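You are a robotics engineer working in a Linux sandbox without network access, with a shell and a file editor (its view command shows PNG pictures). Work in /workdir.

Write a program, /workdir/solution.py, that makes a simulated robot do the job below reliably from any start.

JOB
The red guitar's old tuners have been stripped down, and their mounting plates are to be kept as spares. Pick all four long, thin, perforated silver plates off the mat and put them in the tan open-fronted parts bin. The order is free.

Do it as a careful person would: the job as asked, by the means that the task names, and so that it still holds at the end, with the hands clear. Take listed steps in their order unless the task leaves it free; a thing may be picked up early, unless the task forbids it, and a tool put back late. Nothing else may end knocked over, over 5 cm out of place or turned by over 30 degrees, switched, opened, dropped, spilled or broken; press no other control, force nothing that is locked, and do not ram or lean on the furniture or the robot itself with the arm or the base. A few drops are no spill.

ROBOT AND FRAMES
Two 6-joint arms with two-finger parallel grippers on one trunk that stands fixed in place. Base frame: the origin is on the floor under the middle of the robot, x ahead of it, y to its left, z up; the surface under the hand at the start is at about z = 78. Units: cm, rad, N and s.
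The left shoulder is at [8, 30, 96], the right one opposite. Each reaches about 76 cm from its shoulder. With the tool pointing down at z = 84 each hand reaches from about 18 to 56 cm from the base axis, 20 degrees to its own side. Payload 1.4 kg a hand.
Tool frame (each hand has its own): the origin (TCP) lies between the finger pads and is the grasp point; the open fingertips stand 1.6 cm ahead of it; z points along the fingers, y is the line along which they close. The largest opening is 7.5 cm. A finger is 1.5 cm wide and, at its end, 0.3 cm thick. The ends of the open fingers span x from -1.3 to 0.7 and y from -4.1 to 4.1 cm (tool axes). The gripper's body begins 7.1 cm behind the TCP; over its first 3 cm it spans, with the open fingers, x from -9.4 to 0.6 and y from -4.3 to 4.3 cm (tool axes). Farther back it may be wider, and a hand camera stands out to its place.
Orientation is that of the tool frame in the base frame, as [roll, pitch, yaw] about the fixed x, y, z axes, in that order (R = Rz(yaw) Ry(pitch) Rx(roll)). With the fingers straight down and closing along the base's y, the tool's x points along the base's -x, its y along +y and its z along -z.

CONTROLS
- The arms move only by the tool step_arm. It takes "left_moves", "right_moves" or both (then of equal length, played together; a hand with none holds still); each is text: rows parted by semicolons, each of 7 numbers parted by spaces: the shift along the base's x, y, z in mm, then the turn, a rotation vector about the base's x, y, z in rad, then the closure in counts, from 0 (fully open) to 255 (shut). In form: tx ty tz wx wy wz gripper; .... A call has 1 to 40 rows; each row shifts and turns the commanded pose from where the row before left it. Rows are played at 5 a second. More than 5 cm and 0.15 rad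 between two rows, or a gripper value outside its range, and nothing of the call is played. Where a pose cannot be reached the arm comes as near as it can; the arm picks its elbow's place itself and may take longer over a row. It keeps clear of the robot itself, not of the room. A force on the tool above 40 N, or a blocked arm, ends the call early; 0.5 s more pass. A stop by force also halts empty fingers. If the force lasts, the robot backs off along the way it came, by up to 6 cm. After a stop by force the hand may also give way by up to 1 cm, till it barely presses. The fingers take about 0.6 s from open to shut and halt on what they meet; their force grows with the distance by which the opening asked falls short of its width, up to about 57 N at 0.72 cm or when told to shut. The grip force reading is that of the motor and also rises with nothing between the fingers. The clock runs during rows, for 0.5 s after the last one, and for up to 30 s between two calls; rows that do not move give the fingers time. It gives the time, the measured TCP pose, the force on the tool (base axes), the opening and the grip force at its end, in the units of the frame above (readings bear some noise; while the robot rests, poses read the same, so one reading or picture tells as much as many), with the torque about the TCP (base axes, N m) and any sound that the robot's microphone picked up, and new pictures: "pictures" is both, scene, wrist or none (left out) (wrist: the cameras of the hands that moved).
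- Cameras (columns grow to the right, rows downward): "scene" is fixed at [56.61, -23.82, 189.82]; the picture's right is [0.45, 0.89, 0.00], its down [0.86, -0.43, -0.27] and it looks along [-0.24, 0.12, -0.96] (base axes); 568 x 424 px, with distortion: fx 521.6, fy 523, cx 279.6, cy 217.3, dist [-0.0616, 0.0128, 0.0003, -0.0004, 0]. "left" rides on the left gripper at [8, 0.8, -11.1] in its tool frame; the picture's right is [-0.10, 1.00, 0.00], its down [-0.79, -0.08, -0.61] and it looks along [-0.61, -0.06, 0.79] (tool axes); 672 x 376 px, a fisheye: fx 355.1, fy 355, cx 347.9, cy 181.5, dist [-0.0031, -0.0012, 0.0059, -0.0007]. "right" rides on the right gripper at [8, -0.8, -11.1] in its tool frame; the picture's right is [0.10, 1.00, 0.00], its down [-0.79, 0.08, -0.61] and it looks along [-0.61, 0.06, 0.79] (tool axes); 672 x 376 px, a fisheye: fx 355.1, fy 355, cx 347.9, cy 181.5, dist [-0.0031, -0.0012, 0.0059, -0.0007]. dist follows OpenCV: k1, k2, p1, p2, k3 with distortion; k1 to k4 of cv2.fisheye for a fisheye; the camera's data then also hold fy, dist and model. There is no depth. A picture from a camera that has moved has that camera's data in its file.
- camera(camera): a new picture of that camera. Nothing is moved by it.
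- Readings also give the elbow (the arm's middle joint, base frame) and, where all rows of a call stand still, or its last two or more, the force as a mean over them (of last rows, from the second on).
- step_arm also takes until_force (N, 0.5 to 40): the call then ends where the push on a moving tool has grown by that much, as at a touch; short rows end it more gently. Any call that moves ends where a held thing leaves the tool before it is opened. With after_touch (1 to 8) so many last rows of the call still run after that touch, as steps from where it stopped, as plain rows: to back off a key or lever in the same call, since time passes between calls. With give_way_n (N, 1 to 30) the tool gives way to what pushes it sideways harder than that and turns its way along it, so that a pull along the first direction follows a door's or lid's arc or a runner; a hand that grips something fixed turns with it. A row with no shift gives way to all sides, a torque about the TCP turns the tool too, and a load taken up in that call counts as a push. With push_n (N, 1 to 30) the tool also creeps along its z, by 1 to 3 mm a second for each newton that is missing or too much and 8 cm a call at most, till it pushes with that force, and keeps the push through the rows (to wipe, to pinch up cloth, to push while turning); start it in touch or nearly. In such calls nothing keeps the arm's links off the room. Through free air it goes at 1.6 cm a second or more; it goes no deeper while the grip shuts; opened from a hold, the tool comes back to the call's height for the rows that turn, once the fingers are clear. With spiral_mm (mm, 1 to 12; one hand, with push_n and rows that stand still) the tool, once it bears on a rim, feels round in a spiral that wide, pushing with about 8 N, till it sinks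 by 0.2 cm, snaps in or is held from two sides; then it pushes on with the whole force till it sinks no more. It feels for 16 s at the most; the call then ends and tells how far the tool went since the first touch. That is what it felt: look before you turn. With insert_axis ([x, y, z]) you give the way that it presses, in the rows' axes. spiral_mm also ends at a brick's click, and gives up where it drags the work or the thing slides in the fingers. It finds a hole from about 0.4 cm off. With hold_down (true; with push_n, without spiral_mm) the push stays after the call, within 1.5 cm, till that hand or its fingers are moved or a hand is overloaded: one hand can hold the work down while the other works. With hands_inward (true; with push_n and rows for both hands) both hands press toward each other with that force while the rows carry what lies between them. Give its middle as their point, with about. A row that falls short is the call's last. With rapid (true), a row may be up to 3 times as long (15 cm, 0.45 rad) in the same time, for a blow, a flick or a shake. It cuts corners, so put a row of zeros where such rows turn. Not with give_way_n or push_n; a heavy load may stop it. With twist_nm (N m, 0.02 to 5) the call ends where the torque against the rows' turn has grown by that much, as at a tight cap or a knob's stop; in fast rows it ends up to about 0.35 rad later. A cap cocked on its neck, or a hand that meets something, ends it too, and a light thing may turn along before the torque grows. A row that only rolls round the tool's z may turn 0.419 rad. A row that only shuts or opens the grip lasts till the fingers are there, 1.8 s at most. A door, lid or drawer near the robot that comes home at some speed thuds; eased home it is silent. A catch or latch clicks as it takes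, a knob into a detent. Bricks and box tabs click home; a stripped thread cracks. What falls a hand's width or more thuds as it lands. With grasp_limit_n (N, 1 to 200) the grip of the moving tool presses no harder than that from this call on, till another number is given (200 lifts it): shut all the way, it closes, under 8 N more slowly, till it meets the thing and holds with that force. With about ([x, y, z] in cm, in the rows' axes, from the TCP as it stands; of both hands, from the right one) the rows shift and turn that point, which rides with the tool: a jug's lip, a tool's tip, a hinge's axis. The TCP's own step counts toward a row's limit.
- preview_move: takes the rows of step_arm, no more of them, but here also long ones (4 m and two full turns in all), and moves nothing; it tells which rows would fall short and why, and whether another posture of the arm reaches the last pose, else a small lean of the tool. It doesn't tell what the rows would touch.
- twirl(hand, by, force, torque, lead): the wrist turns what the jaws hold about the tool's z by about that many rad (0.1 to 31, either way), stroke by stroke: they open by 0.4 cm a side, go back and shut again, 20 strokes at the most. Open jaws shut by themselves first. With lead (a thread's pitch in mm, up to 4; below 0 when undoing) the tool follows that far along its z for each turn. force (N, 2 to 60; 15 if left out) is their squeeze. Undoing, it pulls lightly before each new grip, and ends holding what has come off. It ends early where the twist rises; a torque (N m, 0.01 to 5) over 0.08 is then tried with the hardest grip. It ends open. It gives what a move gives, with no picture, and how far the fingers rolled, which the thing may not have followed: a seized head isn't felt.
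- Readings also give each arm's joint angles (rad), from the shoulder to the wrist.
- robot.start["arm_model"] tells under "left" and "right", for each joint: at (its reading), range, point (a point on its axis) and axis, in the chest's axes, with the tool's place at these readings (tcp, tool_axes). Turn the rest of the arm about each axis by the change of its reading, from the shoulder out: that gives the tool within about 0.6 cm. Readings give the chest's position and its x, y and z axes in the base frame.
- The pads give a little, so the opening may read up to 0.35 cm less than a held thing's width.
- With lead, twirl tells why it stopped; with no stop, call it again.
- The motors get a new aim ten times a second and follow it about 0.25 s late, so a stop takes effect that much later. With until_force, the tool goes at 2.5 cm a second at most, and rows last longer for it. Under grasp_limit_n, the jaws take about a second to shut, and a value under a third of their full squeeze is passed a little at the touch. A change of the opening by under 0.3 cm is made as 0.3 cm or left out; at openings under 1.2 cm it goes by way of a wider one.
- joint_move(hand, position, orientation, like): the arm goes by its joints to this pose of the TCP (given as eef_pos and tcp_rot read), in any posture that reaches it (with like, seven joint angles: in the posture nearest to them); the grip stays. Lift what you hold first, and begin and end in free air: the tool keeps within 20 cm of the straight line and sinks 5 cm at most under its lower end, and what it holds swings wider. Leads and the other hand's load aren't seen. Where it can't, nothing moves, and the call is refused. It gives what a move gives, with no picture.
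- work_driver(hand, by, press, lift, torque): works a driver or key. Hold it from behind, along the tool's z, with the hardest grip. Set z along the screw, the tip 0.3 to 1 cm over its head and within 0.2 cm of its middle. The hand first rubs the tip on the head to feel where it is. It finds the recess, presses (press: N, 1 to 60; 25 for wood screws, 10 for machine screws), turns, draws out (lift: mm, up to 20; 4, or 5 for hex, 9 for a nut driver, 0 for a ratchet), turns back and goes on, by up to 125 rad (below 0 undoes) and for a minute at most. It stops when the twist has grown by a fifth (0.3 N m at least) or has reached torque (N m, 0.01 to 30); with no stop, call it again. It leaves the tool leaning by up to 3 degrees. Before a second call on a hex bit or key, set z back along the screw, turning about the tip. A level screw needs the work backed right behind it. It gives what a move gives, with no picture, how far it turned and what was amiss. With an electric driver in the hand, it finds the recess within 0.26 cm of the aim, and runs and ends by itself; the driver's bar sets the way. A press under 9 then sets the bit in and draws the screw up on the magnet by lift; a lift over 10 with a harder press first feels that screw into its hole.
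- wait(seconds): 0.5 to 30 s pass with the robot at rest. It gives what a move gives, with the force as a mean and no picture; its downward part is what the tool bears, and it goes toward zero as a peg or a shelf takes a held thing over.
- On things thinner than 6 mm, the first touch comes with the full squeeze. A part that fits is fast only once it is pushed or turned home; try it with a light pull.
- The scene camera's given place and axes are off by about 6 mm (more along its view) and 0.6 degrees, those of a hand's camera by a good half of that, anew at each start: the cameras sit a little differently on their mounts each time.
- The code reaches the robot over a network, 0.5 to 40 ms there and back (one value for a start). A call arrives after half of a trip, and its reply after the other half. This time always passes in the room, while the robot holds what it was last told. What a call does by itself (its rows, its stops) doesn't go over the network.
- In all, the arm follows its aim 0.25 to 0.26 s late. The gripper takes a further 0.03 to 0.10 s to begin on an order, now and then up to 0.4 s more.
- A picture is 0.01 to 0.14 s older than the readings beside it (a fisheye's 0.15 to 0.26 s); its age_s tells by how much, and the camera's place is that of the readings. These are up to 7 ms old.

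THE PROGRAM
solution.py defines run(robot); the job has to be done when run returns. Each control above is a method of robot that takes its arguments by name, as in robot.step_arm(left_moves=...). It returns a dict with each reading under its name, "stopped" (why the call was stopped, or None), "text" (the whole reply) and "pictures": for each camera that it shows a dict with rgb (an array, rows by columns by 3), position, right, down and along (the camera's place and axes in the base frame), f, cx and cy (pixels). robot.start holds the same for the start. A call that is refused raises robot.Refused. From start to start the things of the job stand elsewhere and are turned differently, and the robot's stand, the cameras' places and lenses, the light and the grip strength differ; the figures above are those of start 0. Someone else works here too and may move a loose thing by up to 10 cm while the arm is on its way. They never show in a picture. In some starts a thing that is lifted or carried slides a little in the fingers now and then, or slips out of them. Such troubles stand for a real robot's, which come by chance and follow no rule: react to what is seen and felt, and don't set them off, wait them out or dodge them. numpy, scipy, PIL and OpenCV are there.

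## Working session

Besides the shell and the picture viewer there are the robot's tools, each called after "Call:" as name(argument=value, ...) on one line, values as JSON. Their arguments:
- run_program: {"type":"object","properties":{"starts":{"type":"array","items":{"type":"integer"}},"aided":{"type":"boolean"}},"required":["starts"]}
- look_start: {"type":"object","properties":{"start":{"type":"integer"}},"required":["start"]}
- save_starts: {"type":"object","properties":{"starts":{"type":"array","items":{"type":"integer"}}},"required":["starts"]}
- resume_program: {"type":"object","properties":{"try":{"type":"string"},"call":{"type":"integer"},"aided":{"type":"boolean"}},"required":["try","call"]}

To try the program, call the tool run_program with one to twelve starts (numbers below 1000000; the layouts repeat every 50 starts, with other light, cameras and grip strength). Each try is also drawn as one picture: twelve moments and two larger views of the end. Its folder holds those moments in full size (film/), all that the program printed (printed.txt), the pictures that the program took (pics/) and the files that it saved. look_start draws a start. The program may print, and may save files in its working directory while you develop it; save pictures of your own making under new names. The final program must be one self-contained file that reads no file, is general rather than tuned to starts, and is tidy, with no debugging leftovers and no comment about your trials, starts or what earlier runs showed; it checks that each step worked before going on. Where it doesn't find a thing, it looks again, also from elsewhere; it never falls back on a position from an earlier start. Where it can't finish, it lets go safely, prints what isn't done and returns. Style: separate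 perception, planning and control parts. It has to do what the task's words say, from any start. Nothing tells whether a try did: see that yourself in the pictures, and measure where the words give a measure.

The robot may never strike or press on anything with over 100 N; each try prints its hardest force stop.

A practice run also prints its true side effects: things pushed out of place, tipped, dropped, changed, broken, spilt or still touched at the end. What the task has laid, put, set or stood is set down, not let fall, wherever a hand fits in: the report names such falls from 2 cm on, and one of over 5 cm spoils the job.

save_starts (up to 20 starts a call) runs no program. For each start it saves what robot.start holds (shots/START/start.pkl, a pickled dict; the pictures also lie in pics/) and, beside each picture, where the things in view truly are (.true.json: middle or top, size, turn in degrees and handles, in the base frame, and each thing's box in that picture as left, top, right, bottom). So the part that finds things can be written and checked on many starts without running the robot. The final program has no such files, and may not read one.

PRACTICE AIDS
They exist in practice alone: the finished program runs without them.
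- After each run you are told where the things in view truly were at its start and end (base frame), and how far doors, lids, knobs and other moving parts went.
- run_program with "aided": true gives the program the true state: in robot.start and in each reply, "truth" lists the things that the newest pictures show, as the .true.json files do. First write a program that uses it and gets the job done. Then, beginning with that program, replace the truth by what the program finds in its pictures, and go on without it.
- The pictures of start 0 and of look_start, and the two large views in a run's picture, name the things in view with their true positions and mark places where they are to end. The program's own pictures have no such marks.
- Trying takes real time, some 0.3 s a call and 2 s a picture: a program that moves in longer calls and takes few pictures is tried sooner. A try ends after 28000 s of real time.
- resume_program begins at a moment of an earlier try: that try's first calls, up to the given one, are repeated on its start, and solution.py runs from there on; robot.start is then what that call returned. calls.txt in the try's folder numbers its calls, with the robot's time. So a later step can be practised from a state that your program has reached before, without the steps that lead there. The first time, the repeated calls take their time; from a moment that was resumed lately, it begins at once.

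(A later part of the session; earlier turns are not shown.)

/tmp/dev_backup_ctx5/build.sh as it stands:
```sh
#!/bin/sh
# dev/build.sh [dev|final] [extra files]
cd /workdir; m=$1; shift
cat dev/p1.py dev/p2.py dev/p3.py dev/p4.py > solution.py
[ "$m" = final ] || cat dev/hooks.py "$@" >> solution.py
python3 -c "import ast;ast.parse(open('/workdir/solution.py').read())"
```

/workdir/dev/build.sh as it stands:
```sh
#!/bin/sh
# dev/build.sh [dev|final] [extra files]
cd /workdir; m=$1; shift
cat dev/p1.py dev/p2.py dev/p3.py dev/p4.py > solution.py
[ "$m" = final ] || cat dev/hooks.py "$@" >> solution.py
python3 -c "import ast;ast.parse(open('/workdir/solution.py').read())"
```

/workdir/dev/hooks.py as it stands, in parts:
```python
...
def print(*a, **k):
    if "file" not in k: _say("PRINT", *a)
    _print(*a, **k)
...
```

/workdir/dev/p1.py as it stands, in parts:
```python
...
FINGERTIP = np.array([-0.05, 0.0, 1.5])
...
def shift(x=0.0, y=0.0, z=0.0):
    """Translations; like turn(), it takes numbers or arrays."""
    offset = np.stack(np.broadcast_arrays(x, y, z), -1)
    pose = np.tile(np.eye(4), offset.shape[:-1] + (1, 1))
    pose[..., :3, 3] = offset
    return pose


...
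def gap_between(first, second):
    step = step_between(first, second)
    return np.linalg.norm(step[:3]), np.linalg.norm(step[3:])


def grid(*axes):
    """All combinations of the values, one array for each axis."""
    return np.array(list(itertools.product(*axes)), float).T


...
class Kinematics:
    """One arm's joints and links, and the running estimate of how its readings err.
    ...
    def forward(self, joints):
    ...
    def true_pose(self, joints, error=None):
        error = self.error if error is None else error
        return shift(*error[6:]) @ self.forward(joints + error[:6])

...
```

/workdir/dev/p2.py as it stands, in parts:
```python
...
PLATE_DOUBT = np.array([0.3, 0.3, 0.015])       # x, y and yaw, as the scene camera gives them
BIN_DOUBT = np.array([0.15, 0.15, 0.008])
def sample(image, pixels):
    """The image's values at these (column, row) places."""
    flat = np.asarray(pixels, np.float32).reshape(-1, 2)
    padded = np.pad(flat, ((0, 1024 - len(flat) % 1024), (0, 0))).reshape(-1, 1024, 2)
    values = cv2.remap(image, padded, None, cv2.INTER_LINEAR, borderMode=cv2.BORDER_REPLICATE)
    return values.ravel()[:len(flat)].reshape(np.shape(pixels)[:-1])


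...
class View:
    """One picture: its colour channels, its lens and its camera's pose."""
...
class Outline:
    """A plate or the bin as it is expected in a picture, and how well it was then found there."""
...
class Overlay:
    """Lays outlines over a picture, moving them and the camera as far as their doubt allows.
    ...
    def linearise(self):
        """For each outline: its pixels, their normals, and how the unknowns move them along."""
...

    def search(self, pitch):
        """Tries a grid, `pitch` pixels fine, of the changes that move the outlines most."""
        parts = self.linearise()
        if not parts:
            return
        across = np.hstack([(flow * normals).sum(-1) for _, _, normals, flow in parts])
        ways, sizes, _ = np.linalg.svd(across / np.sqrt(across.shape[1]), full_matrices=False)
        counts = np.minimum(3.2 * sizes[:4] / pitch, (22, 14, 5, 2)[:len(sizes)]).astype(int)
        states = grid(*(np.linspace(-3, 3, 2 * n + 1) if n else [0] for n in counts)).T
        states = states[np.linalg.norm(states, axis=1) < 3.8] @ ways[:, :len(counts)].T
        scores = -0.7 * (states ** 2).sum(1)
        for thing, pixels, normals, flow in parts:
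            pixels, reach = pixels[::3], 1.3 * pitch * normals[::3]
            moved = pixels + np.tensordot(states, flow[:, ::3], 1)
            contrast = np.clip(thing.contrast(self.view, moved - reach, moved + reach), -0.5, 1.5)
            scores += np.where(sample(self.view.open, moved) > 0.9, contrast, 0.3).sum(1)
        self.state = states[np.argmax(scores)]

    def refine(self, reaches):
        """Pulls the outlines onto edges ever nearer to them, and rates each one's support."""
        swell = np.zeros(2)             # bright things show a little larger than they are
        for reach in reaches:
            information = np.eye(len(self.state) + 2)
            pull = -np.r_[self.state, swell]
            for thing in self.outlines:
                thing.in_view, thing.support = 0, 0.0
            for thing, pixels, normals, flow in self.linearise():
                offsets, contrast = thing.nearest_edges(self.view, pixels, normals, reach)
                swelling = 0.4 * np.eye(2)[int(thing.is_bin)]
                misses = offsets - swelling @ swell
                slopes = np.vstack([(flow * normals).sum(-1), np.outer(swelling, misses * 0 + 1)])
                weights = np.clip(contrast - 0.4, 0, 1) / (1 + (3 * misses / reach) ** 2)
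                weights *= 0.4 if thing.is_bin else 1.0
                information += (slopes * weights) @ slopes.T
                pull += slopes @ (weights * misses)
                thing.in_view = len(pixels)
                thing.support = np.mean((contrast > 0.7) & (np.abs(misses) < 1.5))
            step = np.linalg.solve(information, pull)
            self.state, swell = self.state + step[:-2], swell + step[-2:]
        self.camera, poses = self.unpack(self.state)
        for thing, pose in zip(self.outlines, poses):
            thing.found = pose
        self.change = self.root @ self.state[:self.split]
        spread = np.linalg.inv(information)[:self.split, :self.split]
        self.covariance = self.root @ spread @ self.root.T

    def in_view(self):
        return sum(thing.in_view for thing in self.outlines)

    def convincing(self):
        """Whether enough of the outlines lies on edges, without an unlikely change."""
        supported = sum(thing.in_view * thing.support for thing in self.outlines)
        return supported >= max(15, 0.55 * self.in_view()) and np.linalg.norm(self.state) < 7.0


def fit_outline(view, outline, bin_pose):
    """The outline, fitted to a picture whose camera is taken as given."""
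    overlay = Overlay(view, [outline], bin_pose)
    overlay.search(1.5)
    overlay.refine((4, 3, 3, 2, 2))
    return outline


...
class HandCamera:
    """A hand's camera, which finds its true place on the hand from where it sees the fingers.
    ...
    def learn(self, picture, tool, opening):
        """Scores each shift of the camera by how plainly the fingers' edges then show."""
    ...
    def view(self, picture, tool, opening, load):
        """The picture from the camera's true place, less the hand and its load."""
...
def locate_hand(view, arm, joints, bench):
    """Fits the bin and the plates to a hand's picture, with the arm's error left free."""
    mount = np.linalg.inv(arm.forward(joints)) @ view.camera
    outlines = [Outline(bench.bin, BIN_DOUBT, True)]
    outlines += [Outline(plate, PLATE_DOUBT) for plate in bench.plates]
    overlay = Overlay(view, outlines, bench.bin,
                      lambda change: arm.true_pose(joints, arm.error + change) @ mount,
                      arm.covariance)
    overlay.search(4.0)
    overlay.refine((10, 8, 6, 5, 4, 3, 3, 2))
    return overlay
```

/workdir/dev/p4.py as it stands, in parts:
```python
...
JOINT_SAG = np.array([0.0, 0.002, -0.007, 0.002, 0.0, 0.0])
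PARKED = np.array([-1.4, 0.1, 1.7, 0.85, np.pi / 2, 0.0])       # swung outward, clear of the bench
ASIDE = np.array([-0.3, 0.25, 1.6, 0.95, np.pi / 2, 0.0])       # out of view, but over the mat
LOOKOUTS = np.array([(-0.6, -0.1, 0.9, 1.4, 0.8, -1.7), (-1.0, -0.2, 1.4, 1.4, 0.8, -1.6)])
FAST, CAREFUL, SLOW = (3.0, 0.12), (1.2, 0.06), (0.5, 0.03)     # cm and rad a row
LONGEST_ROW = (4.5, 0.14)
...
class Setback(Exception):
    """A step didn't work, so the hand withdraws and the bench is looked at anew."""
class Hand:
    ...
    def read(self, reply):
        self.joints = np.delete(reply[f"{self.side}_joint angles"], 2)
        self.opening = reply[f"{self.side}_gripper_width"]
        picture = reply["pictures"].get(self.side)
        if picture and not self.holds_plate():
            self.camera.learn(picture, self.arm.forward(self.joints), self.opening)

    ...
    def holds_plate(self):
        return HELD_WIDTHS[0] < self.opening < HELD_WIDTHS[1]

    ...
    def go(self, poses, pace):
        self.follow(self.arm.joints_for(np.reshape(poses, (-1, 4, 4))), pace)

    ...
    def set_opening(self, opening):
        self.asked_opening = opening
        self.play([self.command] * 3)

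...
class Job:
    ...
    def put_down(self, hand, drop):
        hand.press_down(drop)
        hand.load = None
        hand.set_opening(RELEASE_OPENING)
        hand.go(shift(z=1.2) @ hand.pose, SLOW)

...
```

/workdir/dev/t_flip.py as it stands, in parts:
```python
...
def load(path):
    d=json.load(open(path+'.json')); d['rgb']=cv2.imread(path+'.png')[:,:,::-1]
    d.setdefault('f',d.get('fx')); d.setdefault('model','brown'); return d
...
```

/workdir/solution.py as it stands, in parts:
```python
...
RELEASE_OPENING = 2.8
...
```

```bash
cd /workdir; for s in 155 166; do grep -E "survey|PRINT|BAD" runs/025_start$s/log.txt | grep -B2 -A1 "isn't where" | cut -c1-170; echo; done; python3 - <<'E'
def sub(f,a,b):
    s=open(f).read(); assert s.count(a)==1,(f,a,s.count(a)); open(f,'w').write(s.replace(a,b))
p4='dev/p4.py'
sub(p4,'''        hand.load = None
        hand.set_opening(RELEASE_OPENING)
        hand.go(''','''        load, hand.load = hand.load, None
        hand.set_opening(RELEASE_OPENING)
        if hand.holds_plate():
            hand.load = load
            raise Setback("the fingers haven't let go")
        hand.go(''')
sub(p4,'''LOOKOUTS = np.array([(-0.6, -0.1, 0.9, 1.4, 0.8, -1.7), (-1.0, -0.2, 1.4, 1.4, 0.8, -1.6)])
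''','''LOOKOUTS = np.array([(-0.6, -0.1, 0.9, 1.4, 0.8, -1.7),         # high up, looking across the mat
                     (-1.0, -0.2, 1.4, 1.4, 0.8, -1.6)])
''')
sub(p4,"PARKED = np.array(","# Postures are joint readings, the same for both arms.\nPARKED = np.array(")
E
dev/build.sh final; awk 'length > 100 {print FILENAME": "FNR}' solution.py; wc -l solution.py; grep -nE "open\(|pickle|truth|imwrite|import " solution.py
```

```text
158.4 #66 survey [44.22 -3.86] -1 [(41.9, -18.7, 90), (49.8, -19.1, 81), (35.3, 11.7, 14)] laid 1
176.3 #70 look11 r h5.5 BAD d [-0.1   0.35 -0.2 ] 0.8 surp 3.6 mount [-0.04 -0.04 -0.6 ] B47:0.45 63:0.19
176.3 #70 PRINT right hand: the plate isn't where it was
186.6 #73 survey [44.22 -3.85] -1 [(41.9, -18.7, 90), (49.8, -19.1, 81), (35.3, 11.7, 14)] laid 1
--
288.1 #120 survey [44.23 -3.85] -1 [(49.8, -19.1, 81), (37.3, -17.9, 0)] laid 2
301.5 #124 look21 r h5.3 BAD d [-0.25  0.04  0.03] 0.4 surp 1.8 mount [-0.04 -0.04 -0.6 ] B48:0.96 40:1.00 78:0.00
301.5 #124 PRINT right hand: the plate isn't where it was
308.7 #127 survey [44.22 -3.85] -1 [(49.8, -19.1, 81), (34.3, -26.4, 174)] laid 2

198.4 #83 survey [41.5  -5.93] -3 [(65.4, -17.5, 26), (62.3, 8.2, 176)] laid 2
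211.8 #87 look15 r h4.8 BAD d [0.04 0.18 0.03] 0.2 surp 1.2 mount [0.04 0.2  1.  ] 57:0.05
211.8 #87 PRINT right hand: the plate isn't where it was
220.8 #90 survey [41.5  -5.93] -3 [(62.3, 8.2, 176), (58.4, -13.7, 20)] laid 2

1682 solution.py
10:import itertools
11:from dataclasses import dataclass, field, replace
13:import cv2
14:import numpy as np
15:from scipy.spatial.transform import Rotation
377:    def is_open(crossing):
381:    return (leave > enter) & ~(is_open(enter) & is_open(leave))
```

```bash
cd /workdir; sed -n '/#66 survey/,/#73 survey/p' runs/025_start155/log.txt | cut -c1-170; grep "look.* r " runs/025_start155/log.txt | head -8 | cut -c1-150; python3 -c "
import cv2,numpy as np
cv2.imwrite('/workdir/dev/a.png',np.hstack([cv2.imread('/workdir/runs/025_start155/look%d.jpg'%k) for k in (10,11)]))"
```

```text
158.4 #66 survey [44.22 -3.86] -1 [(41.9, -18.7, 90), (49.8, -19.1, 81), (35.3, 11.7, 14)] laid 1
158.4 #66 TOUCH right  plate [35.34 11.74] cost 1.0 at [2.48 0.  ] pitch 25 roll 0 room 2.4 slack 0.22
158.4 #66 rebase [ 0.   -0.14  1.06 -0.34  0.    0.  ]
172.9 #68 look10 r h14.1 OK d [-0.45  0.26 -0.2 ] 0.2 surp 1.8 mount [-0.04 -0.04 -0.6 ] B62:0.58 36:0.83
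176.3 #70 rebase [ 0.    0.    1.75 -0.52  0.    0.  ]
176.3 #70 look11 r h5.5 BAD d [-0.1   0.35 -0.2 ] 0.8 surp 3.6 mount [-0.04 -0.04 -0.6 ] B47:0.45 63:0.19
176.3 #70 PRINT right hand: the plate isn't where it was
186.6 #73 survey [44.22 -3.85] -1 [(41.9, -18.7, 90), (49.8, -19.1, 81), (35.3, 11.7, 14)] laid 1
 47.3 #15 look1 r h18.5 OK d [-0.02 -1.82  1.16] 2.3 surp 4.7 mount [-0.04 -0.04 -0.6 ] B69:0.59 90:1.00 90:1.00 14:0.57 90:0.24
172.9 #68 look10 r h14.1 OK d [-0.45  0.26 -0.2 ] 0.2 surp 1.8 mount [-0.04 -0.04 -0.6 ] B62:0.58 36:0.83
176.3 #70 look11 r h5.5 BAD d [-0.1   0.35 -0.2 ] 0.8 surp 3.6 mount [-0.04 -0.04 -0.6 ] B47:0.45 63:0.19
241.5 #96 look16 r h13.4 OK d [-0.23  0.01 -0.95] 2.2 surp 4.7 mount [-0.04 -0.04 -0.6 ] B38:0.92 90:1.00 90:1.00
244.9 #98 look17 r h5.4 OK d [-0.06  0.18 -0.11] 0.3 surp 2.0 mount [-0.04 -0.12 -0.4 ] B30:0.83 90:1.00 90:1.00
247.3 #100 look18 r h0.6 OK d [-0.01  0.12 -0.11] 0.2 surp 2.1 mount [-0.04 -0.04 -0.6 ] B20:0.90 89:0.83 89:0.99
272.7 #112 look19 r h14.7 OK d [ 0.03 -0.03  0.1 ] 0.2 surp 0.8 mount [-0.04 -0.04 -0.6 ] B77:0.92 23:1.00
298.2 #122 look20 r h14.3 OK d [-0.07  0.04  0.09] 0.1 surp 1.1 mount [-0.04 -0.12 -0.4 ] B59:0.83 81:1.00 53:1.00
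```

View /workdir/dev/a.png

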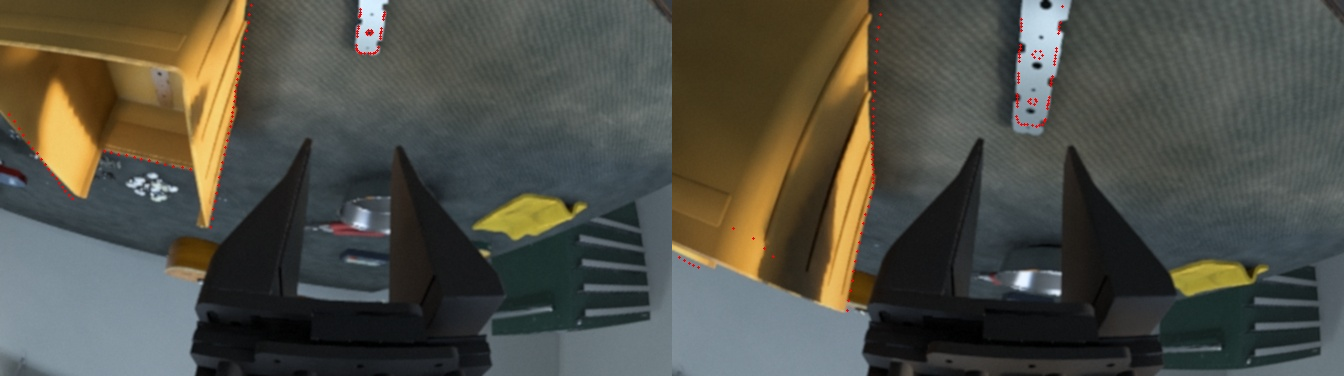

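```bash
cd /workdir; cat > dev/t_calib.py <<'E'
import sys,glob,pickle,numpy as np,types,time
sys.path.insert(0,'/workdir/dev'); import lib
old,new={}, {}
for ns,src in ((old,open('/tmp/old12.py').read()),(new,open('/workdir/dev/p1.py').read()+open('/workdir/dev/p2.py').read())):
    ns['__name__']='__main__'; exec(src,ns)
np.set_printoptions(precision=2,suppress=True,linewidth=200)
import cv2
def fit(ns,d,k):
    s=int(d.split('start')[1]); st=lib.load(s%50); h=k['side']
    arm=ns['Kinematics'](st,h); tool=arm.forward(k['joints']); cam=ns['HandCamera'](); cam.learn(k['pictures'][h],tool,k['opening'])
    v=cam.view(k['pictures'][h],tool,k['opening'],None)
    return ns['locate_hand'](v,arm,k['joints'],types.SimpleNamespace(bin=k['bin'],plates=k['plates'])),arm
txt=lambda o:' '.join('%d:%.2f'%(t.in_view,t.support) for t in o.outlines if t.in_view)+' surp %.1f'%np.linalg.norm(o.state)
share=lambda o:sum(t.in_view*t.support for t in o.outlines)/max(o.in_view(),1)
if __name__=='__main__':
    for d in sorted(glob.glob('/workdir/runs/0[012]*_start*')):
        try: L=pickle.load(open(d+'/looks.pkl','rb'))
        except Exception: continue
        if int(d.split('/')[-1][:3]) in (21,)or int(d.split('/')[-1][:3])<11: continue
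        for h in('left','right'):
            k=next((k for k in L if k['side']==h),None)
            if k is None: continue
            a,b=fit(old,d,k)[0],fit(new,d,k)[0]
            flag=min(share(a),share(b))<0.85 or np.linalg.norm(b.state)>3.8
            print(d[14:],h[0],'%.2f %.2f'%(share(a),share(b)),*(['OLD',txt(a),'NEW',txt(b)] if flag else []),end='\n' if flag else '; ')
E
python3 dev/t_calib.py; cp runs/025_start155/look01.jpg dev/a.jpg
```

```text
011_start16 l 0.94 0.93; 011_start16 r 0.93 0.88; 011_start56 l 0.96 0.96; 011_start56 r 0.89 0.88; 012_start17 l 0.93 0.93; 012_start17 r 0.89 0.97 OLD 46:0.98 49:1.00 98:1.00 74:0.97 71:0.54 surp 4.3 NEW 46:0.98 43:1.00 90:1.00 68:1.00 63:0.86 surp 4.2
012_start51 l 0.99 0.99; 012_start51 r 0.98 0.98; 012_start52 l 0.91 0.90; 012_start52 r 0.83 0.83 OLD 94:0.61 98:1.00 6:0.00 98:0.94 surp 2.4 NEW 94:0.61 90:1.00 7:0.00 90:0.94 surp 2.5
012_start53 l 0.74 0.62 OLD 69:0.77 98:1.00 98:0.31 89:0.61 98:1.00 surp 4.1 NEW 65:0.71 90:0.62 90:0.31 80:0.59 90:0.89 surp 4.8
012_start53 r 0.76 0.77 OLD 67:0.96 85:0.71 98:1.00 97:0.23 86:0.98 surp 2.9 NEW 67:0.96 77:0.66 90:1.00 90:0.28 77:1.00 surp 2.9
012_start54 l 0.99 0.98; 012_start54 r 0.95 0.93; 012_start59 l 0.82 0.56 OLD 65:0.83 98:1.00 98:0.45 66:1.00 28:1.00 surp 3.6 NEW 76:0.45 90:1.00 90:0.44 48:0.31 30:0.27 surp 4.9
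012_start59 r 0.76 0.77 OLD 58:0.97 87:0.74 98:0.41 98:1.00 surp 3.7 NEW 58:0.97 78:0.69 90:0.49 90:1.00 surp 2.9
012_start63 l 0.97 0.97; 012_start63 r 0.99 0.99; 012_start65 l 0.94 0.93; 012_start65 r 0.87 0.85 OLD 70:0.93 51:1.00 53:0.79 66:0.64 75:1.00 surp 2.9 NEW 70:0.97 46:1.00 49:0.78 58:0.45 68:1.00 surp 3.0
012_start68 l 1.00 1.00; 012_start68 r 0.97 0.98; 012_start69 l 0.99 0.99; 012_start69 r 0.82 0.65 OLD 59:0.93 35:1.00 42:0.93 98:0.63 surp 1.1 NEW 59:0.81 32:0.97 31:0.68 90:0.42 surp 3.8
013_start65 l 0.94 0.93; 013_start65 r 0.88 0.84 OLD 70:0.97 54:1.00 53:0.77 66:0.65 75:1.00 surp 2.9 NEW 70:0.97 50:1.00 48:0.75 58:0.45 68:1.00 surp 2.8
013_start69 l 0.99 0.98; 013_start69 r 0.84 0.83 OLD 59:0.95 37:0.97 30:1.00 98:0.67 surp 1.3 NEW 59:0.95 33:0.97 29:1.00 90:0.64 surp 1.2
016_start103 l 0.92 0.91 OLD 65:0.95 98:0.66 87:1.00 98:1.00 98:1.00 surp 4.2 NEW 65:0.95 90:0.61 79:1.00 90:1.00 90:1.00 surp 4.3
016_start103 r 0.95 0.95; 016_start118 l 0.90 0.90; 016_start118 r 0.96 0.96; 016_start119 l 0.88 0.88; 016_start119 r 1.00 1.00; 017_start153 l 0.74 0.76 OLD 73:0.88 98:0.54 91:1.00 98:0.36 98:1.00 surp 3.7 NEW 73:0.88 90:0.64 81:1.00 90:0.34 90:1.00 surp 3.8
017_start153 r 0.86 0.85; 017_start168 l 1.00 0.99; 017_start168 r 0.88 0.88; 017_start169 l 0.96 0.96; 017_start169 r 0.89 0.89; 019_start100 l 0.99 0.85; 019_start100 r 0.99 1.00; 019_start101 l 0.89 0.89; 019_start101 r 0.94 0.94; 019_start107 l 0.98 0.99; 019_start107 r 0.92 0.91; 019_start109 l 0.95 0.94; 019_start109 r 0.87 0.88; 019_start110 l 0.95 0.95; 019_start110 r 0.76 0.95 OLD 69:0.90 2:1.00 98:1.00 98:0.43 surp 2.2 NEW 68:0.88 90:1.00 90:0.96 surp 1.4
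019_start169 l 0.76 0.96 OLD 78:0.85 98:0.46 96:0.99 surp 2.2 NEW 78:0.87 90:1.00 87:0.99 surp 2.2
019_start169 r 0.88 0.88; 020_start150 l 0.98 0.98; 020_start150 r 0.98 0.98; 020_start154 l 0.97 0.97; 020_start154 r 0.81 0.92 OLD 67:0.90 98:1.00 98:0.56 surp 3.5 NEW 69:0.93 90:1.00 90:0.84 surp 2.1
020_start162 l 0.86 0.85 OLD 38:0.97 98:0.60 98:1.00 59:1.00 surp 2.4 NEW 38:0.97 90:0.56 90:1.00 55:1.00 surp 2.9
020_start162 r 0.80 0.98 OLD 57:0.95 98:0.54 98:0.97 surp 2.3 NEW 56:0.95 90:1.00 90:0.98 1:1.00 surp 2.4
025_start151 l 0.97 0.97; 025_start151 r 0.95 0.96; 025_start155 l 0.86 0.85 OLD 107:0.79 38:1.00 37:1.00 98:1.00 98:0.69 surp 1.9 NEW 106:0.80 36:1.00 35:1.00 90:1.00 90:0.62 surp 2.1
025_start155 r 0.76 0.73 OLD 67:0.91 98:1.00 98:1.00 33:0.21 98:0.35 surp 4.8 NEW 67:0.90 90:1.00 90:1.00 29:0.00 90:0.31 surp 1.9
025_start157 l 0.98 0.98; 025_start157 r 0.95 0.95; 025_start166 l 0.88 0.91; 025_start166 r 0.89 0.88; 
```

View /workdir/dev/a.jpg

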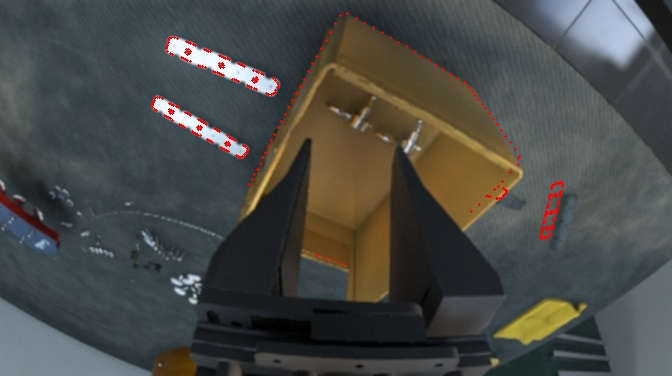

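```bash
cd /workdir; cat > dev/t_calib2.py <<'E'
import sys,glob,pickle,numpy as np,types,time,os,copy
sys.path.insert(0,'/workdir/dev'); import lib
exec(open('/workdir/dev/p1.py').read()+open('/workdir/dev/p2.py').read())
np.set_printoptions(precision=2,suppress=True,linewidth=200)
def cases():
    if os.path.exists('/tmp/calib.pkl'): return pickle.load(open('/tmp/calib.pkl','rb'))
    out=[]
    for d in sorted(glob.glob('/workdir/runs/0[12]*_start*')):
        n=int(d.split('/')[-1][:3])
        if n==21 or n<11 or not os.path.exists(d+'/looks.pkl'): continue
        L=pickle.load(open(d+'/looks.pkl','rb'))
        for h in('left','right'):
            K=[k for k in L if k['side']==h]
            if len(K)<5: continue
            k=K[0]; s=int(d.split('start')[1]); arm=Kinematics(lib.load(s%50),h); tool=arm.forward(k['joints'])
            cam=HandCamera(); cam.learn(k['pictures'][h],tool,k['opening']); v=cam.view(k['pictures'][h],tool,k['opening'],None)
            out.append(dict(name=d[14:]+h[0],arm=arm,lens=v.lens,camera=v.camera,open=v.open,k={a:k[a] for a in('joints','bin','plates')},later=[(x['joints'],x['error']) for x in K[3:] if x['ok']]))
    pickle.dump(out,open('/tmp/calib.pkl','wb')); return out
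def view_of(c):
    v=View(c['lens']); v.camera,v.open=c['camera'],c['open']; return v
def miss(c,o):
    tips=shift(*FINGERTIP); g=np.array([gap_between(c['arm'].true_pose(q,e)@tips,c['arm'].true_pose(q,o.change)@tips) for q,e in c['later']])
    return g[:,0].mean(),np.degrees(g[:,1].mean())
share=lambda o:sum(t.in_view*t.support for t in o.outlines)/max(o.in_view(),1)
def bench(fn,label):
    R=[];t0=time.time()
    for c in C:
        o=fn(view_of(c),c['arm'],c['k']['joints'],types.SimpleNamespace(**c['k'])); R.append((*miss(c,o),share(o),o.outlines[0].support,np.linalg.norm(o.state)))
    R=np.array(R); w=np.argsort(-R[:,0])[:5]
    print(label,'n',len(R),'mean',R.mean(0),'%.2fs'%((time.time()-t0)/len(R))); [print('   ',C[i]['name'],R[i]) for i in w]; return R
C=cases()
if __name__=='__main__': bench(locate_hand,'now')
E
python3 dev/t_calib2.py
```

```text
now n 63 mean [0.58 1.17 0.91 0.89 2.37] 0.18s
    012_start53l [1.32 4.48 0.62 0.71 4.82]
    016_start118l [0.97 2.37 0.9  0.69 3.39]
    019_start110l [0.93 0.86 0.95 0.85 1.54]
    025_start166r [0.92 1.47 0.88 0.75 2.22]
    011_start56r [0.9  1.49 0.88 0.96 3.3 ]
```

```bash
cd /workdir; cat > dev/t_calib3.py <<'E'
exec(open('/workdir/dev/t_calib2.py').read().split("if __name__=='__main__': bench")[0])
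def starts(self,pitch,count,apart):
    parts=self.linearise()
    across = np.hstack([(flow * normals).sum(-1) for _, _, normals, flow in parts])
    ways, sizes, _ = np.linalg.svd(across / np.sqrt(across.shape[1]), full_matrices=False)
    counts = np.minimum(3.2 * sizes[:4] / pitch, (22, 14, 5, 2)[:len(sizes)]).astype(int)
    states = grid(*(np.linspace(-3, 3, 2 * n + 1) if n else [0] for n in counts)).T
    states = states[np.linalg.norm(states, axis=1) < 3.8] @ ways[:, :len(counts)].T
    scores = -0.7 * (states ** 2).sum(1)
    for thing, pixels, normals, flow in parts:
        pixels, reach = pixels[::3], 1.3 * pitch * normals[::3]
        moved = pixels + np.tensordot(states, flow[:, ::3], 1)
        contrast = np.clip(thing.contrast(self.view, moved - reach, moved + reach), -0.5, 1.5)
        scores += np.where(sample(self.view.open, moved) > 0.9, contrast, 0.3).sum(1)
    return states[np.argsort(-scores)[:count]]
def merit(o,w): return sum(t.in_view*(t.support-0.3)*(w if t.is_bin else 1) for t in o.outlines)-1.0*(o.state**2).sum()
def make(count,reaches,w=1.0,plain=False):
    def fn(view,arm,joints,bench):
        mount = np.linalg.inv(arm.forward(joints)) @ view.camera
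        def fresh():
            outlines = [Outline(bench.bin, BIN_DOUBT, True)]+[Outline(plate, PLATE_DOUBT) for plate in bench.plates]
            return Overlay(view, outlines, bench.bin, lambda change: arm.true_pose(joints, arm.error + change) @ mount, arm.covariance)
        fits=[]
        for s in starts(fresh(),4.0,count,0):
            for r in reaches:
                o=fresh(); o.state=s; o.refine(r); fits.append(o)
        return max(fits,key=lambda o:merit(o,w))
    return fn
A=(10,8,6,5,4,3,3,2); B=(16,12,10,8,6,5,4,3,3,2); D=(10,10,10,8,8,6,6,5,4,3,3,2)
bench(make(1,[B]),'wide'); bench(make(1,[D]),'long'); bench(make(6,[A]),'6 starts'); bench(make(4,[A,B]),'4x2'); bench(make(4,[A,B],2.0),'4x2 w2')
E
python3 dev/t_calib3.py
```

```text
wide n 63 mean [0.56 1.12 0.92 0.89 2.37] 0.21s
    019_start110l [0.94 0.86 0.95 0.85 1.54]
    025_start166r [0.91 1.43 0.86 0.71 2.24]
    016_start118l [0.91 2.14 0.88 0.63 3.29]
    012_start53l [0.91 2.64 0.71 0.71 4.55]
    011_start56r [0.89 1.48 0.88 0.96 3.27]
long n 63 mean [0.57 1.15 0.92 0.89 2.48] 0.23s
    012_start53l [0.97 2.98 0.72 0.73 5.13]
    019_start110l [0.93 0.86 0.95 0.85 1.54]
    025_start166r [0.93 1.49 0.87 0.75 2.2 ]
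    017_start153l [0.92 2.3  0.77 0.86 4.41]
    016_start118l [0.91 2.16 0.9  0.69 3.19]
6 starts n 63 mean [0.56 1.08 0.92 0.89 2.25] 0.55s
    019_start110l [0.93 0.86 0.96 0.86 1.54]
    025_start166r [0.92 1.47 0.88 0.75 2.22]
    016_start118l [0.91 2.16 0.9  0.68 3.29]
    011_start56r [0.89 1.49 0.88 0.96 3.26]
    017_start153l [0.85 2.21 0.82 0.77 3.74]
4x2 n 63 mean [0.56 1.08 0.92 0.89 2.25] 0.77s
    019_start110l [0.93 0.86 0.96 0.86 1.54]
    025_start166r [0.92 1.47 0.88 0.75 2.22]
    016_start118l [0.91 2.16 0.9  0.68 3.29]
    011_start56r [0.89 1.48 0.88 0.96 3.26]
    017_start153l [0.85 2.21 0.82 0.77 3.74]
4x2 w2 n 63 mean [0.56 1.1  0.92 0.89 2.28] 0.78s
    019_start110l [0.93 0.86 0.96 0.86 1.54]
    016_start118l [0.93 2.38 0.89 0.69 3.05]
    025_start166r [0.92 1.47 0.88 0.75 2.22]
    011_start56r [0.89 1.48 0.88 0.96 3.26]
    017_start153l [0.85 2.21 0.82 0.77 3.74]
```

```bash
cd /workdir; python3 - <<'E'
def sub(f,a,b):
    s=open(f).read(); assert s.count(a)==1,(f,a,s.count(a)); open(f,'w').write(s.replace(a,b))
p2='dev/p2.py'
sub(p2,'''    def search(self, pitch):
        """Tries a grid, `pitch` pixels fine, of the changes that move the outlines most."""
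        parts = self.linearise()
        if not parts:
            return
''','''    def search(self, pitch):
        """A grid, `pitch` pixels fine, of the states that move the outlines most; best first."""
        parts = self.linearise()
        if not parts:
            return self.state[None]
''')
sub(p2,'''        self.state = states[np.argmax(scores)]

    def refine(self, reaches):
        """Pulls the outlines onto edges ever nearer to them, and rates each one's support."""
        swell = np.zeros(2)             # bright things show a little larger than they are
''','''        return states[np.argsort(-scores)]

    def refine(self, start, reaches):
        """Pulls the outlines onto edges ever nearer to them, and gives the merit of that fit."""
        self.state = start
        swell = np.zeros(2)             # bright things show a little larger than they are
''')
sub(p2,'''        self.covariance = self.root @ spread @ self.root.T
''','''        self.covariance = self.root @ spread @ self.root.T
        return self.supported() - 0.3 * self.in_view() - self.state @ self.state

    def fit(self, pitch, reaches, tries=1):
        """Refines the likeliest states, and ends on the one that fits best."""
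        starts = self.search(pitch)[:tries]
        best = np.argmax([self.refine(start, reaches) for start in starts])
        if best < len(starts) - 1:
            self.refine(starts[best], reaches)
''')
sub(p2,'''    def convincing(self):
        """Whether enough of the outlines lies on edges, without an unlikely change."""
        supported = sum(thing.in_view * thing.support for thing in self.outlines)
        return supported >= max(15, 0.55 * self.in_view()) and np.linalg.norm(self.state) < 7.0
''','''    def supported(self):
        return sum(thing.in_view * thing.support for thing in self.outlines)

    def convincing(self):
        """Whether enough of the outlines lies on edges, without an unlikely change."""
        enough = max(15, 0.55 * self.in_view())
        return self.supported() >= enough and np.linalg.norm(self.state) < 7.0
''')
sub(p2,'''    overlay = Overlay(view, [outline], bin_pose)
    overlay.search(1.5)
    overlay.refine((4, 3, 3, 2, 2))
''','''    Overlay(view, [outline], bin_pose).fit(1.5, (4, 3, 3, 2, 2))
''')
sub(p2,'''    overlay.search(4.0)
    overlay.refine((10, 8, 6, 5, 4, 3, 3, 2))
''','''    overlay.fit(4.0, (12, 10, 8, 6, 5, 4, 3, 3, 2), tries=8)
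''')
E
cat > dev/t_calib4.py <<'E'
exec(open('/workdir/dev/t_calib2.py').read().split("if __name__=='__main__': bench")[0])
from multiprocessing import Pool
def one(a):
    i,seed=a; c=C[i]; rng=np.random.default_rng(seed*1000+i); out=[]
    d=rng.normal(size=3)*(0.1,0.1,0.25); arm=c['arm']; arm.error=np.zeros(9)
    for tries,reaches in ((1,(10,8,6,5,4,3,3,2)),(8,(12,10,8,6,5,4,3,3,2))):
        v=view_of(c); v.camera=v.camera@shift(*d); b=types.SimpleNamespace(**c['k']); q=b.joints
        mount=np.linalg.inv(arm.forward(q))@v.camera
        o=Overlay(v,[Outline(b.bin,BIN_DOUBT,True)]+[Outline(p,PLATE_DOUBT) for p in b.plates],b.bin,lambda ch:arm.true_pose(q,ch)@mount,arm.covariance)
        o.fit(4.0,reaches,tries); out.append((*miss(c,o),share(o),o.outlines[0].support,np.linalg.norm(o.state)))
    return out
jobs=[(i,s) for i in range(len(C)) for s in range(4)]
with Pool(2) as p: R=np.array(p.map(one,jobs))
for k in (0,1):
    print(R[:,k].mean(0),(R[:,k,0]>1.1).sum(),(R[:,k,1]>2.6).sum(),len(R))
    for j in np.argsort(-R[:,k,0]-0.3*R[:,k,1])[:6]: print('  ',C[jobs[j][0]]['name'],R[j,k])
E
OMP_NUM_THREADS=1 python3 dev/t_calib4.py
```

```text
[0.65 1.16 0.91 0.89 2.39] 6 4 252
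   012_start59l [2.08 3.39 0.59 0.54 4.4 ]
   012_start53l [1.47 4.79 0.64 0.71 4.95]
   012_start53l [1.4  4.79 0.64 0.71 4.94]
   012_start53l [1.19 4.4  0.61 0.7  4.38]
   012_start53r [1.87 1.5  0.7  0.66 5.99]
   016_start118l [1.08 2.35 0.9  0.7  3.37]
[0.62 1.1  0.92 0.89 2.3 ] 4 3 252
   025_start155r [1.29 2.6  0.73 0.8  4.26]
   025_start155r [1.26 2.71 0.72 0.81 4.22]
   025_start155r [1.17 2.59 0.73 0.79 4.23]
   025_start155r [1.04 2.63 0.73 0.8  4.27]
   016_start118l [1.04 2.36 0.9  0.71 3.  ]
   016_start118l [0.97 2.39 0.89 0.69 3.09]
```

```bash
cd /workdir; dev/build.sh dev
```

```text
(no output)
```

Call:
run_program(starts=[153,159,163])

```text
start 153: the program ran to its end; ended at 296 s after 132 calls; force stops 0; side effects: none; picture: runs/026_start153/film.png
truly, at the start (base frame, cm): tuner plate middle [61.2, -11.8, 78.2], turned -13.0 degrees; parts bin middle [45.8, 4.1, 84.2], turned -96.0 degrees; tuner plate middle [46.0, -7.6, 78.2], turned 177.0 degrees; tuner plate middle [50.1, 28.5, 78.2], turned -146.0 degrees; tuner plate middle [38.1, 22.6, 78.2], turned 113.0 degrees; stock tuner key middle [49.6, 7.4, 79.6], turned to 0.0 degrees (shut 0.0, open 360.0); stock tuner middle [49.6, 5.1, 79.5], turned 139.0 degrees; stock tuner key middle [53.1, 6.9, 79.6], turned to 0.0 degrees (shut 0.0, open 360.0); steel parts dish middle [66.0, 37.0, 80.1], turned -90.0 degrees; stock tuner middle [53.9, 4.7, 79.5], turned 157.0 degrees; red guitar low E-string tuning key middle [69.3, -36.4, 85.0], turned to 0.0 degrees (shut 0.0, open 360.0); stock tuner key middle [48.7, 1.9, 79.6], turned to 0.0 degrees (shut 0.0, open 360.0); stock tuner middle [49.1, -0.3, 79.5], turned 148.0 degrees; red guitar A-string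 tuning key middle [71.5, -33.3, 84.5], turned to 0.0 degrees (shut 0.0, open 360.0); stock tuner key middle [52.2, 1.3, 79.6], turned to 0.0 degrees (shut 0.0, open 360.0); stock tuner middle [53.3, -0.7, 79.5], turned 166.0 degrees
truly, at the end (base frame, cm): tuner plate middle [42.1, 5.5, 78.8], turned -6.0 degrees; parts bin middle [45.8, 4.1, 84.2], turned -96.0 degrees; tuner plate middle [42.0, 3.8, 79.0], turned 175.0 degrees; tuner plate middle [41.9, 3.2, 78.6], turned 174.0 degrees; tuner plate middle [42.3, 6.5, 78.6], turned 173.0 degrees; red guitar's saddle middle [34.7, -89.8, 88.3], turned -128.0 degrees; red cutaway guitar middle [54.2, -64.4, 83.3], turned -128.0 degrees
truly, parts that move: stock tuner key turns from 0 (shut) to 360 (open) degrees: 0 at the start, 0 to 0 on the way, 0 at the end; stock tuner key turns from 0 (shut) to 360 (open) degrees: 0 at the start, 0 to 0 on the way, 0 at the end; red guitar low E-string tuning key turns from 0 (shut) to 360 (open) degrees: 0 at the start, 0 to 0 on the way, 0 at the end; stock tuner key turns from 0 (shut) to 360 (open) degrees: 0 at the start, 0 to 0 on the way, 0 at the end; red guitar A-string tuning key turns from 0 (shut) to 360 (open) degrees: 0 at the start, 0 to 0 on the way, 0 at the end; stock tuner key turns from 0 (shut) to 360 (open) degrees: 0 at the start, 0 to 0 on the way, 0 at the end; low E tuner turns from -1 (shut) to 1 (open) degrees: -0 at the start, -0 to -0 on the way, -0 at the end; low E string post turns from 0 (shut) to 360 (open) degrees: -0 at the start, -0 to -0 on the way, -0 at the end
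left hand: the plate isn't where it was
All four plates were laid in the bin, and none is left on the mat.

start 159: the program ran to its end; ended at 279 s after 118 calls; force stops 0; side effects: none; picture: runs/026_start159/film.png
truly, at the start (base frame, cm): tuner plate middle [52.4, -7.1, 78.2], turned 166.0 degrees; parts bin middle [51.8, 9.3, 84.2], turned 103.0 degrees; tuner plate middle [30.1, -8.6, 78.2], turned 4.0 degrees; tuner plate middle [54.7, 38.3, 78.2], turned 78.0 degrees; tuner plate middle [45.9, 25.5, 78.2], turned 173.0 degrees; stock tuner middle [43.2, 11.5, 79.5], turned 5.0 degrees; stock tuner middle [47.2, 12.4, 79.5], turned -13.0 degrees; stock tuner key middle [44.8, 9.8, 79.6], turned to 0.0 degrees (shut 0.0, open 360.0); stock tuner key middle [48.3, 10.4, 79.6], turned to 0.0 degrees (shut 0.0, open 360.0); stock tuner middle [44.4, 6.1, 79.5], turned -4.0 degrees; stock tuner middle [48.5, 7.1, 79.5], turned -22.0 degrees; stock tuner key middle [45.8, 4.3, 79.6], turned to 0.0 degrees (shut 0.0, open 360.0); stock tuner key middle [49.2, 4.9, 79.6], turned to 0.0 degrees (shut 0.0, open 360.0); steel parts dish middle [66.0, 37.0, 80.1], turned -90.0 degrees; red guitar low E-string tuning key middle [69.3, -36.4, 85.0], turned to 0.0 degrees (shut 0.0, open 360.0); red guitar A-string tuning key middle [71.5, -33.3, 84.5], turned to 0.0 degrees (shut 0.0, open 360.0)
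truly, at the end (base frame, cm): tuner plate middle [56.6, 11.0, 79.3], turned -170.0 degrees; parts bin middle [51.8, 9.3, 84.2], turned 103.0 degrees; tuner plate middle [56.7, 11.1, 78.8], turned -3.0 degrees; tuner plate middle [57.2, 8.3, 79.0], turned -2.0 degrees; tuner plate middle [56.6, 8.8, 78.6], turned -171.0 degrees; red guitar's saddle middle [34.7, -89.8, 88.3], turned -128.0 degrees; red cutaway guitar middle [54.2, -64.4, 83.3], turned -128.0 degrees
truly, parts that move: stock tuner key turns from 0 (shut) to 360 (open) degrees: 0 at the start, 0 to 0 on the way, 0 at the end; stock tuner key turns from 0 (shut) to 360 (open) degrees: 0 at the start, 0 to 0 on the way, 0 at the end; stock tuner key turns from 0 (shut) to 360 (open) degrees: 0 at the start, 0 to 0 on the way, 0 at the end; stock tuner key turns from 0 (shut) to 360 (open) degrees: 0 at the start, 0 to 0 on the way, 0 at the end; red guitar low E-string tuning key turns from 0 (shut) to 360 (open) degrees: 0 at the start, 0 to 0 on the way, 0 at the end; red guitar A-string tuning key turns from 0 (shut) to 360 (open) degrees: 0 at the start, 0 to 0 on the way, 0 at the end; low E tuner turns from -1 (shut) to 1 (open) degrees: -0 at the start, -0 to -0 on the way, -0 at the end; low E string post turns from 0 (shut) to 360 (open) degrees: -0 at the start, -0 to -0 on the way, -0 at the end
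left hand: the plate has left the fingers
All four plates were laid in the bin, and none is left on the mat.

start 163: the program ran to its end; ended at 274 s after 120 calls; force stops 0; side effects: none; picture: runs/026_start163/film.png
truly, at the start (base frame, cm): tuner plate middle [50.6, -18.8, 78.2], turned -24.0 degrees; parts bin middle [42.9, -2.7, 84.2], turned 94.0 degrees; tuner plate middle [35.9, -20.0, 78.2], turned 133.0 degrees; tuner plate middle [63.7, 7.2, 78.2], turned -146.0 degrees; tuner plate middle [41.1, 14.9, 78.2], turned 77.0 degrees; stock tuner key middle [39.7, -6.6, 79.6], turned to 0.0 degrees (shut 0.0, open 360.0); stock tuner key middle [36.2, -6.7, 79.6], turned to 0.0 degrees (shut 0.0, open 360.0); stock tuner middle [39.3, -4.3, 79.5], turned -31.0 degrees; stock tuner middle [35.1, -4.7, 79.5], turned -13.0 degrees; stock tuner key middle [39.6, -1.1, 79.6], turned to 0.0 degrees (shut 0.0, open 360.0); stock tuner middle [38.9, 1.1, 79.5], turned -22.0 degrees; stock tuner key middle [36.1, -1.1, 79.6], turned to 0.0 degrees (shut 0.0, open 360.0); stock tuner middle [34.7, 0.8, 79.5], turned -4.0 degrees; steel parts dish middle [71.0, 27.0, 80.1], turned -90.0 degrees; polishing cloth middle [69.0, 53.0, 78.7], its own corners [[60.2, 58.3, 78.3], [62.1, 44.8, 78.6], [77.9, 46.7, 78.7], [75.8, 61.5, 78.4]], 95% lying open; red guitar low E-string tuning key middle [74.3, -46.4, 85.0], turned to 0.0 degrees (shut 0.0, open 360.0)
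truly, at the end (base frame, cm): tuner plate middle [47.5, -1.7, 78.8], turned -1.0 degrees; parts bin middle [42.9, -2.7, 84.2], turned 94.0 degrees; tuner plate middle [47.9, -2.6, 79.2], turned -175.0 degrees; tuner plate middle [47.8, -2.0, 79.5], turned -176.0 degrees; tuner plate middle [47.7, -3.5, 78.6], turned -177.0 degrees; red guitar's saddle middle [39.7, -99.8, 88.3], turned -128.0 degrees
truly, parts that move: stock tuner key turns from 0 (shut) to 360 (open) degrees: 0 at the start, 0 to 0 on the way, 0 at the end; stock tuner key turns from 0 (shut) to 360 (open) degrees: 0 at the start, 0 to 0 on the way, 0 at the end; stock tuner key turns from 0 (shut) to 360 (open) degrees: 0 at the start, 0 to 0 on the way, 0 at the end; stock tuner key turns from 0 (shut) to 360 (open) degrees: 0 at the start, 0 to 0 on the way, 0 at the end; red guitar low E-string tuning key turns from 0 (shut) to 360 (open) degrees: 0 at the start, 0 to 0 on the way, 0 at the end; red guitar A-string tuning key turns from 0 (shut) to 360 (open) degrees: 0 at the start, 0 to 0 on the way, 0 at the end; red guitar D-string tuning key turns from 0 (shut) to 360 (open) degrees: 0 at the start, 0 to 0 on the way, 0 at the end; stock tuner post turns from 0 (shut) to 360 (open) degrees: 0 at the start, 0 to 0 on the way, 0 at the end
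All four plates were laid in the bin, and none is left on the mat.
```

```bash
cd /workdir; grep -E "survey|PRINT|BAD" runs/026_start153/log.txt | grep -B2 -A1 "isn't where" | cut -c1-170; grep -hE "BAD|cpu|TEXT" runs/026*/log.txt | cut -c1-150; dev/build.sh final; md5sum solution.py; tail -12 solution.py
```

```text
 45.7 #13 survey [45.91  4.59] 174 [(61.4, -11.4, 167), (38.1, 23.6, 113), (50.3, 29.6, 34), (46.0, -7.1, 177)] laid 0
 62.7 #19 look4 l h1.1 BAD d [ 0.12 -0.11  0.03] 0.2 surp 1.0 mount [-0.04  0.12 -0.6 ] B1:1.00 83:0.10
 62.7 #19 PRINT left hand: the plate isn't where it was
 71.2 #22 survey [45.91  4.59] 174 [(61.4, -11.4, 167), (38.1, 23.6, 113), (48.4, 36.5, 30), (46.0, -7.1, 177)] laid 0
 62.7 #19 look4 l h1.1 BAD d [ 0.12 -0.11  0.03] 0.2 surp 1.0 mount [-0.04  0.12 -0.6 ] B1:1.00 83:0.10
295.7 #132 cpu 49
279.1 #118 cpu 54
196.2 #78 look14 l h14.8 BAD d [-0.08  0.04 -0.12] 0.6 surp 0.7 mount [-0.2 -0.2  0.2] B6:0.83 5:0.80
274.3 #120 cpu 43
fb8598f1c8932e27706eca68b1229673  solution.py
                return
            self.way_out = hand.pose[None]
        self.put_down(hand, hand.height)


def run(robot):
    job = Job(robot)
    trouble = job.run()
    if trouble:
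        print(f"Not done: {job.laid} of {PLATE_COUNT} plates were laid in the bin, and {trouble}.")
    else:
        print("All four plates were laid in the bin, and none is left on the mat.")
```

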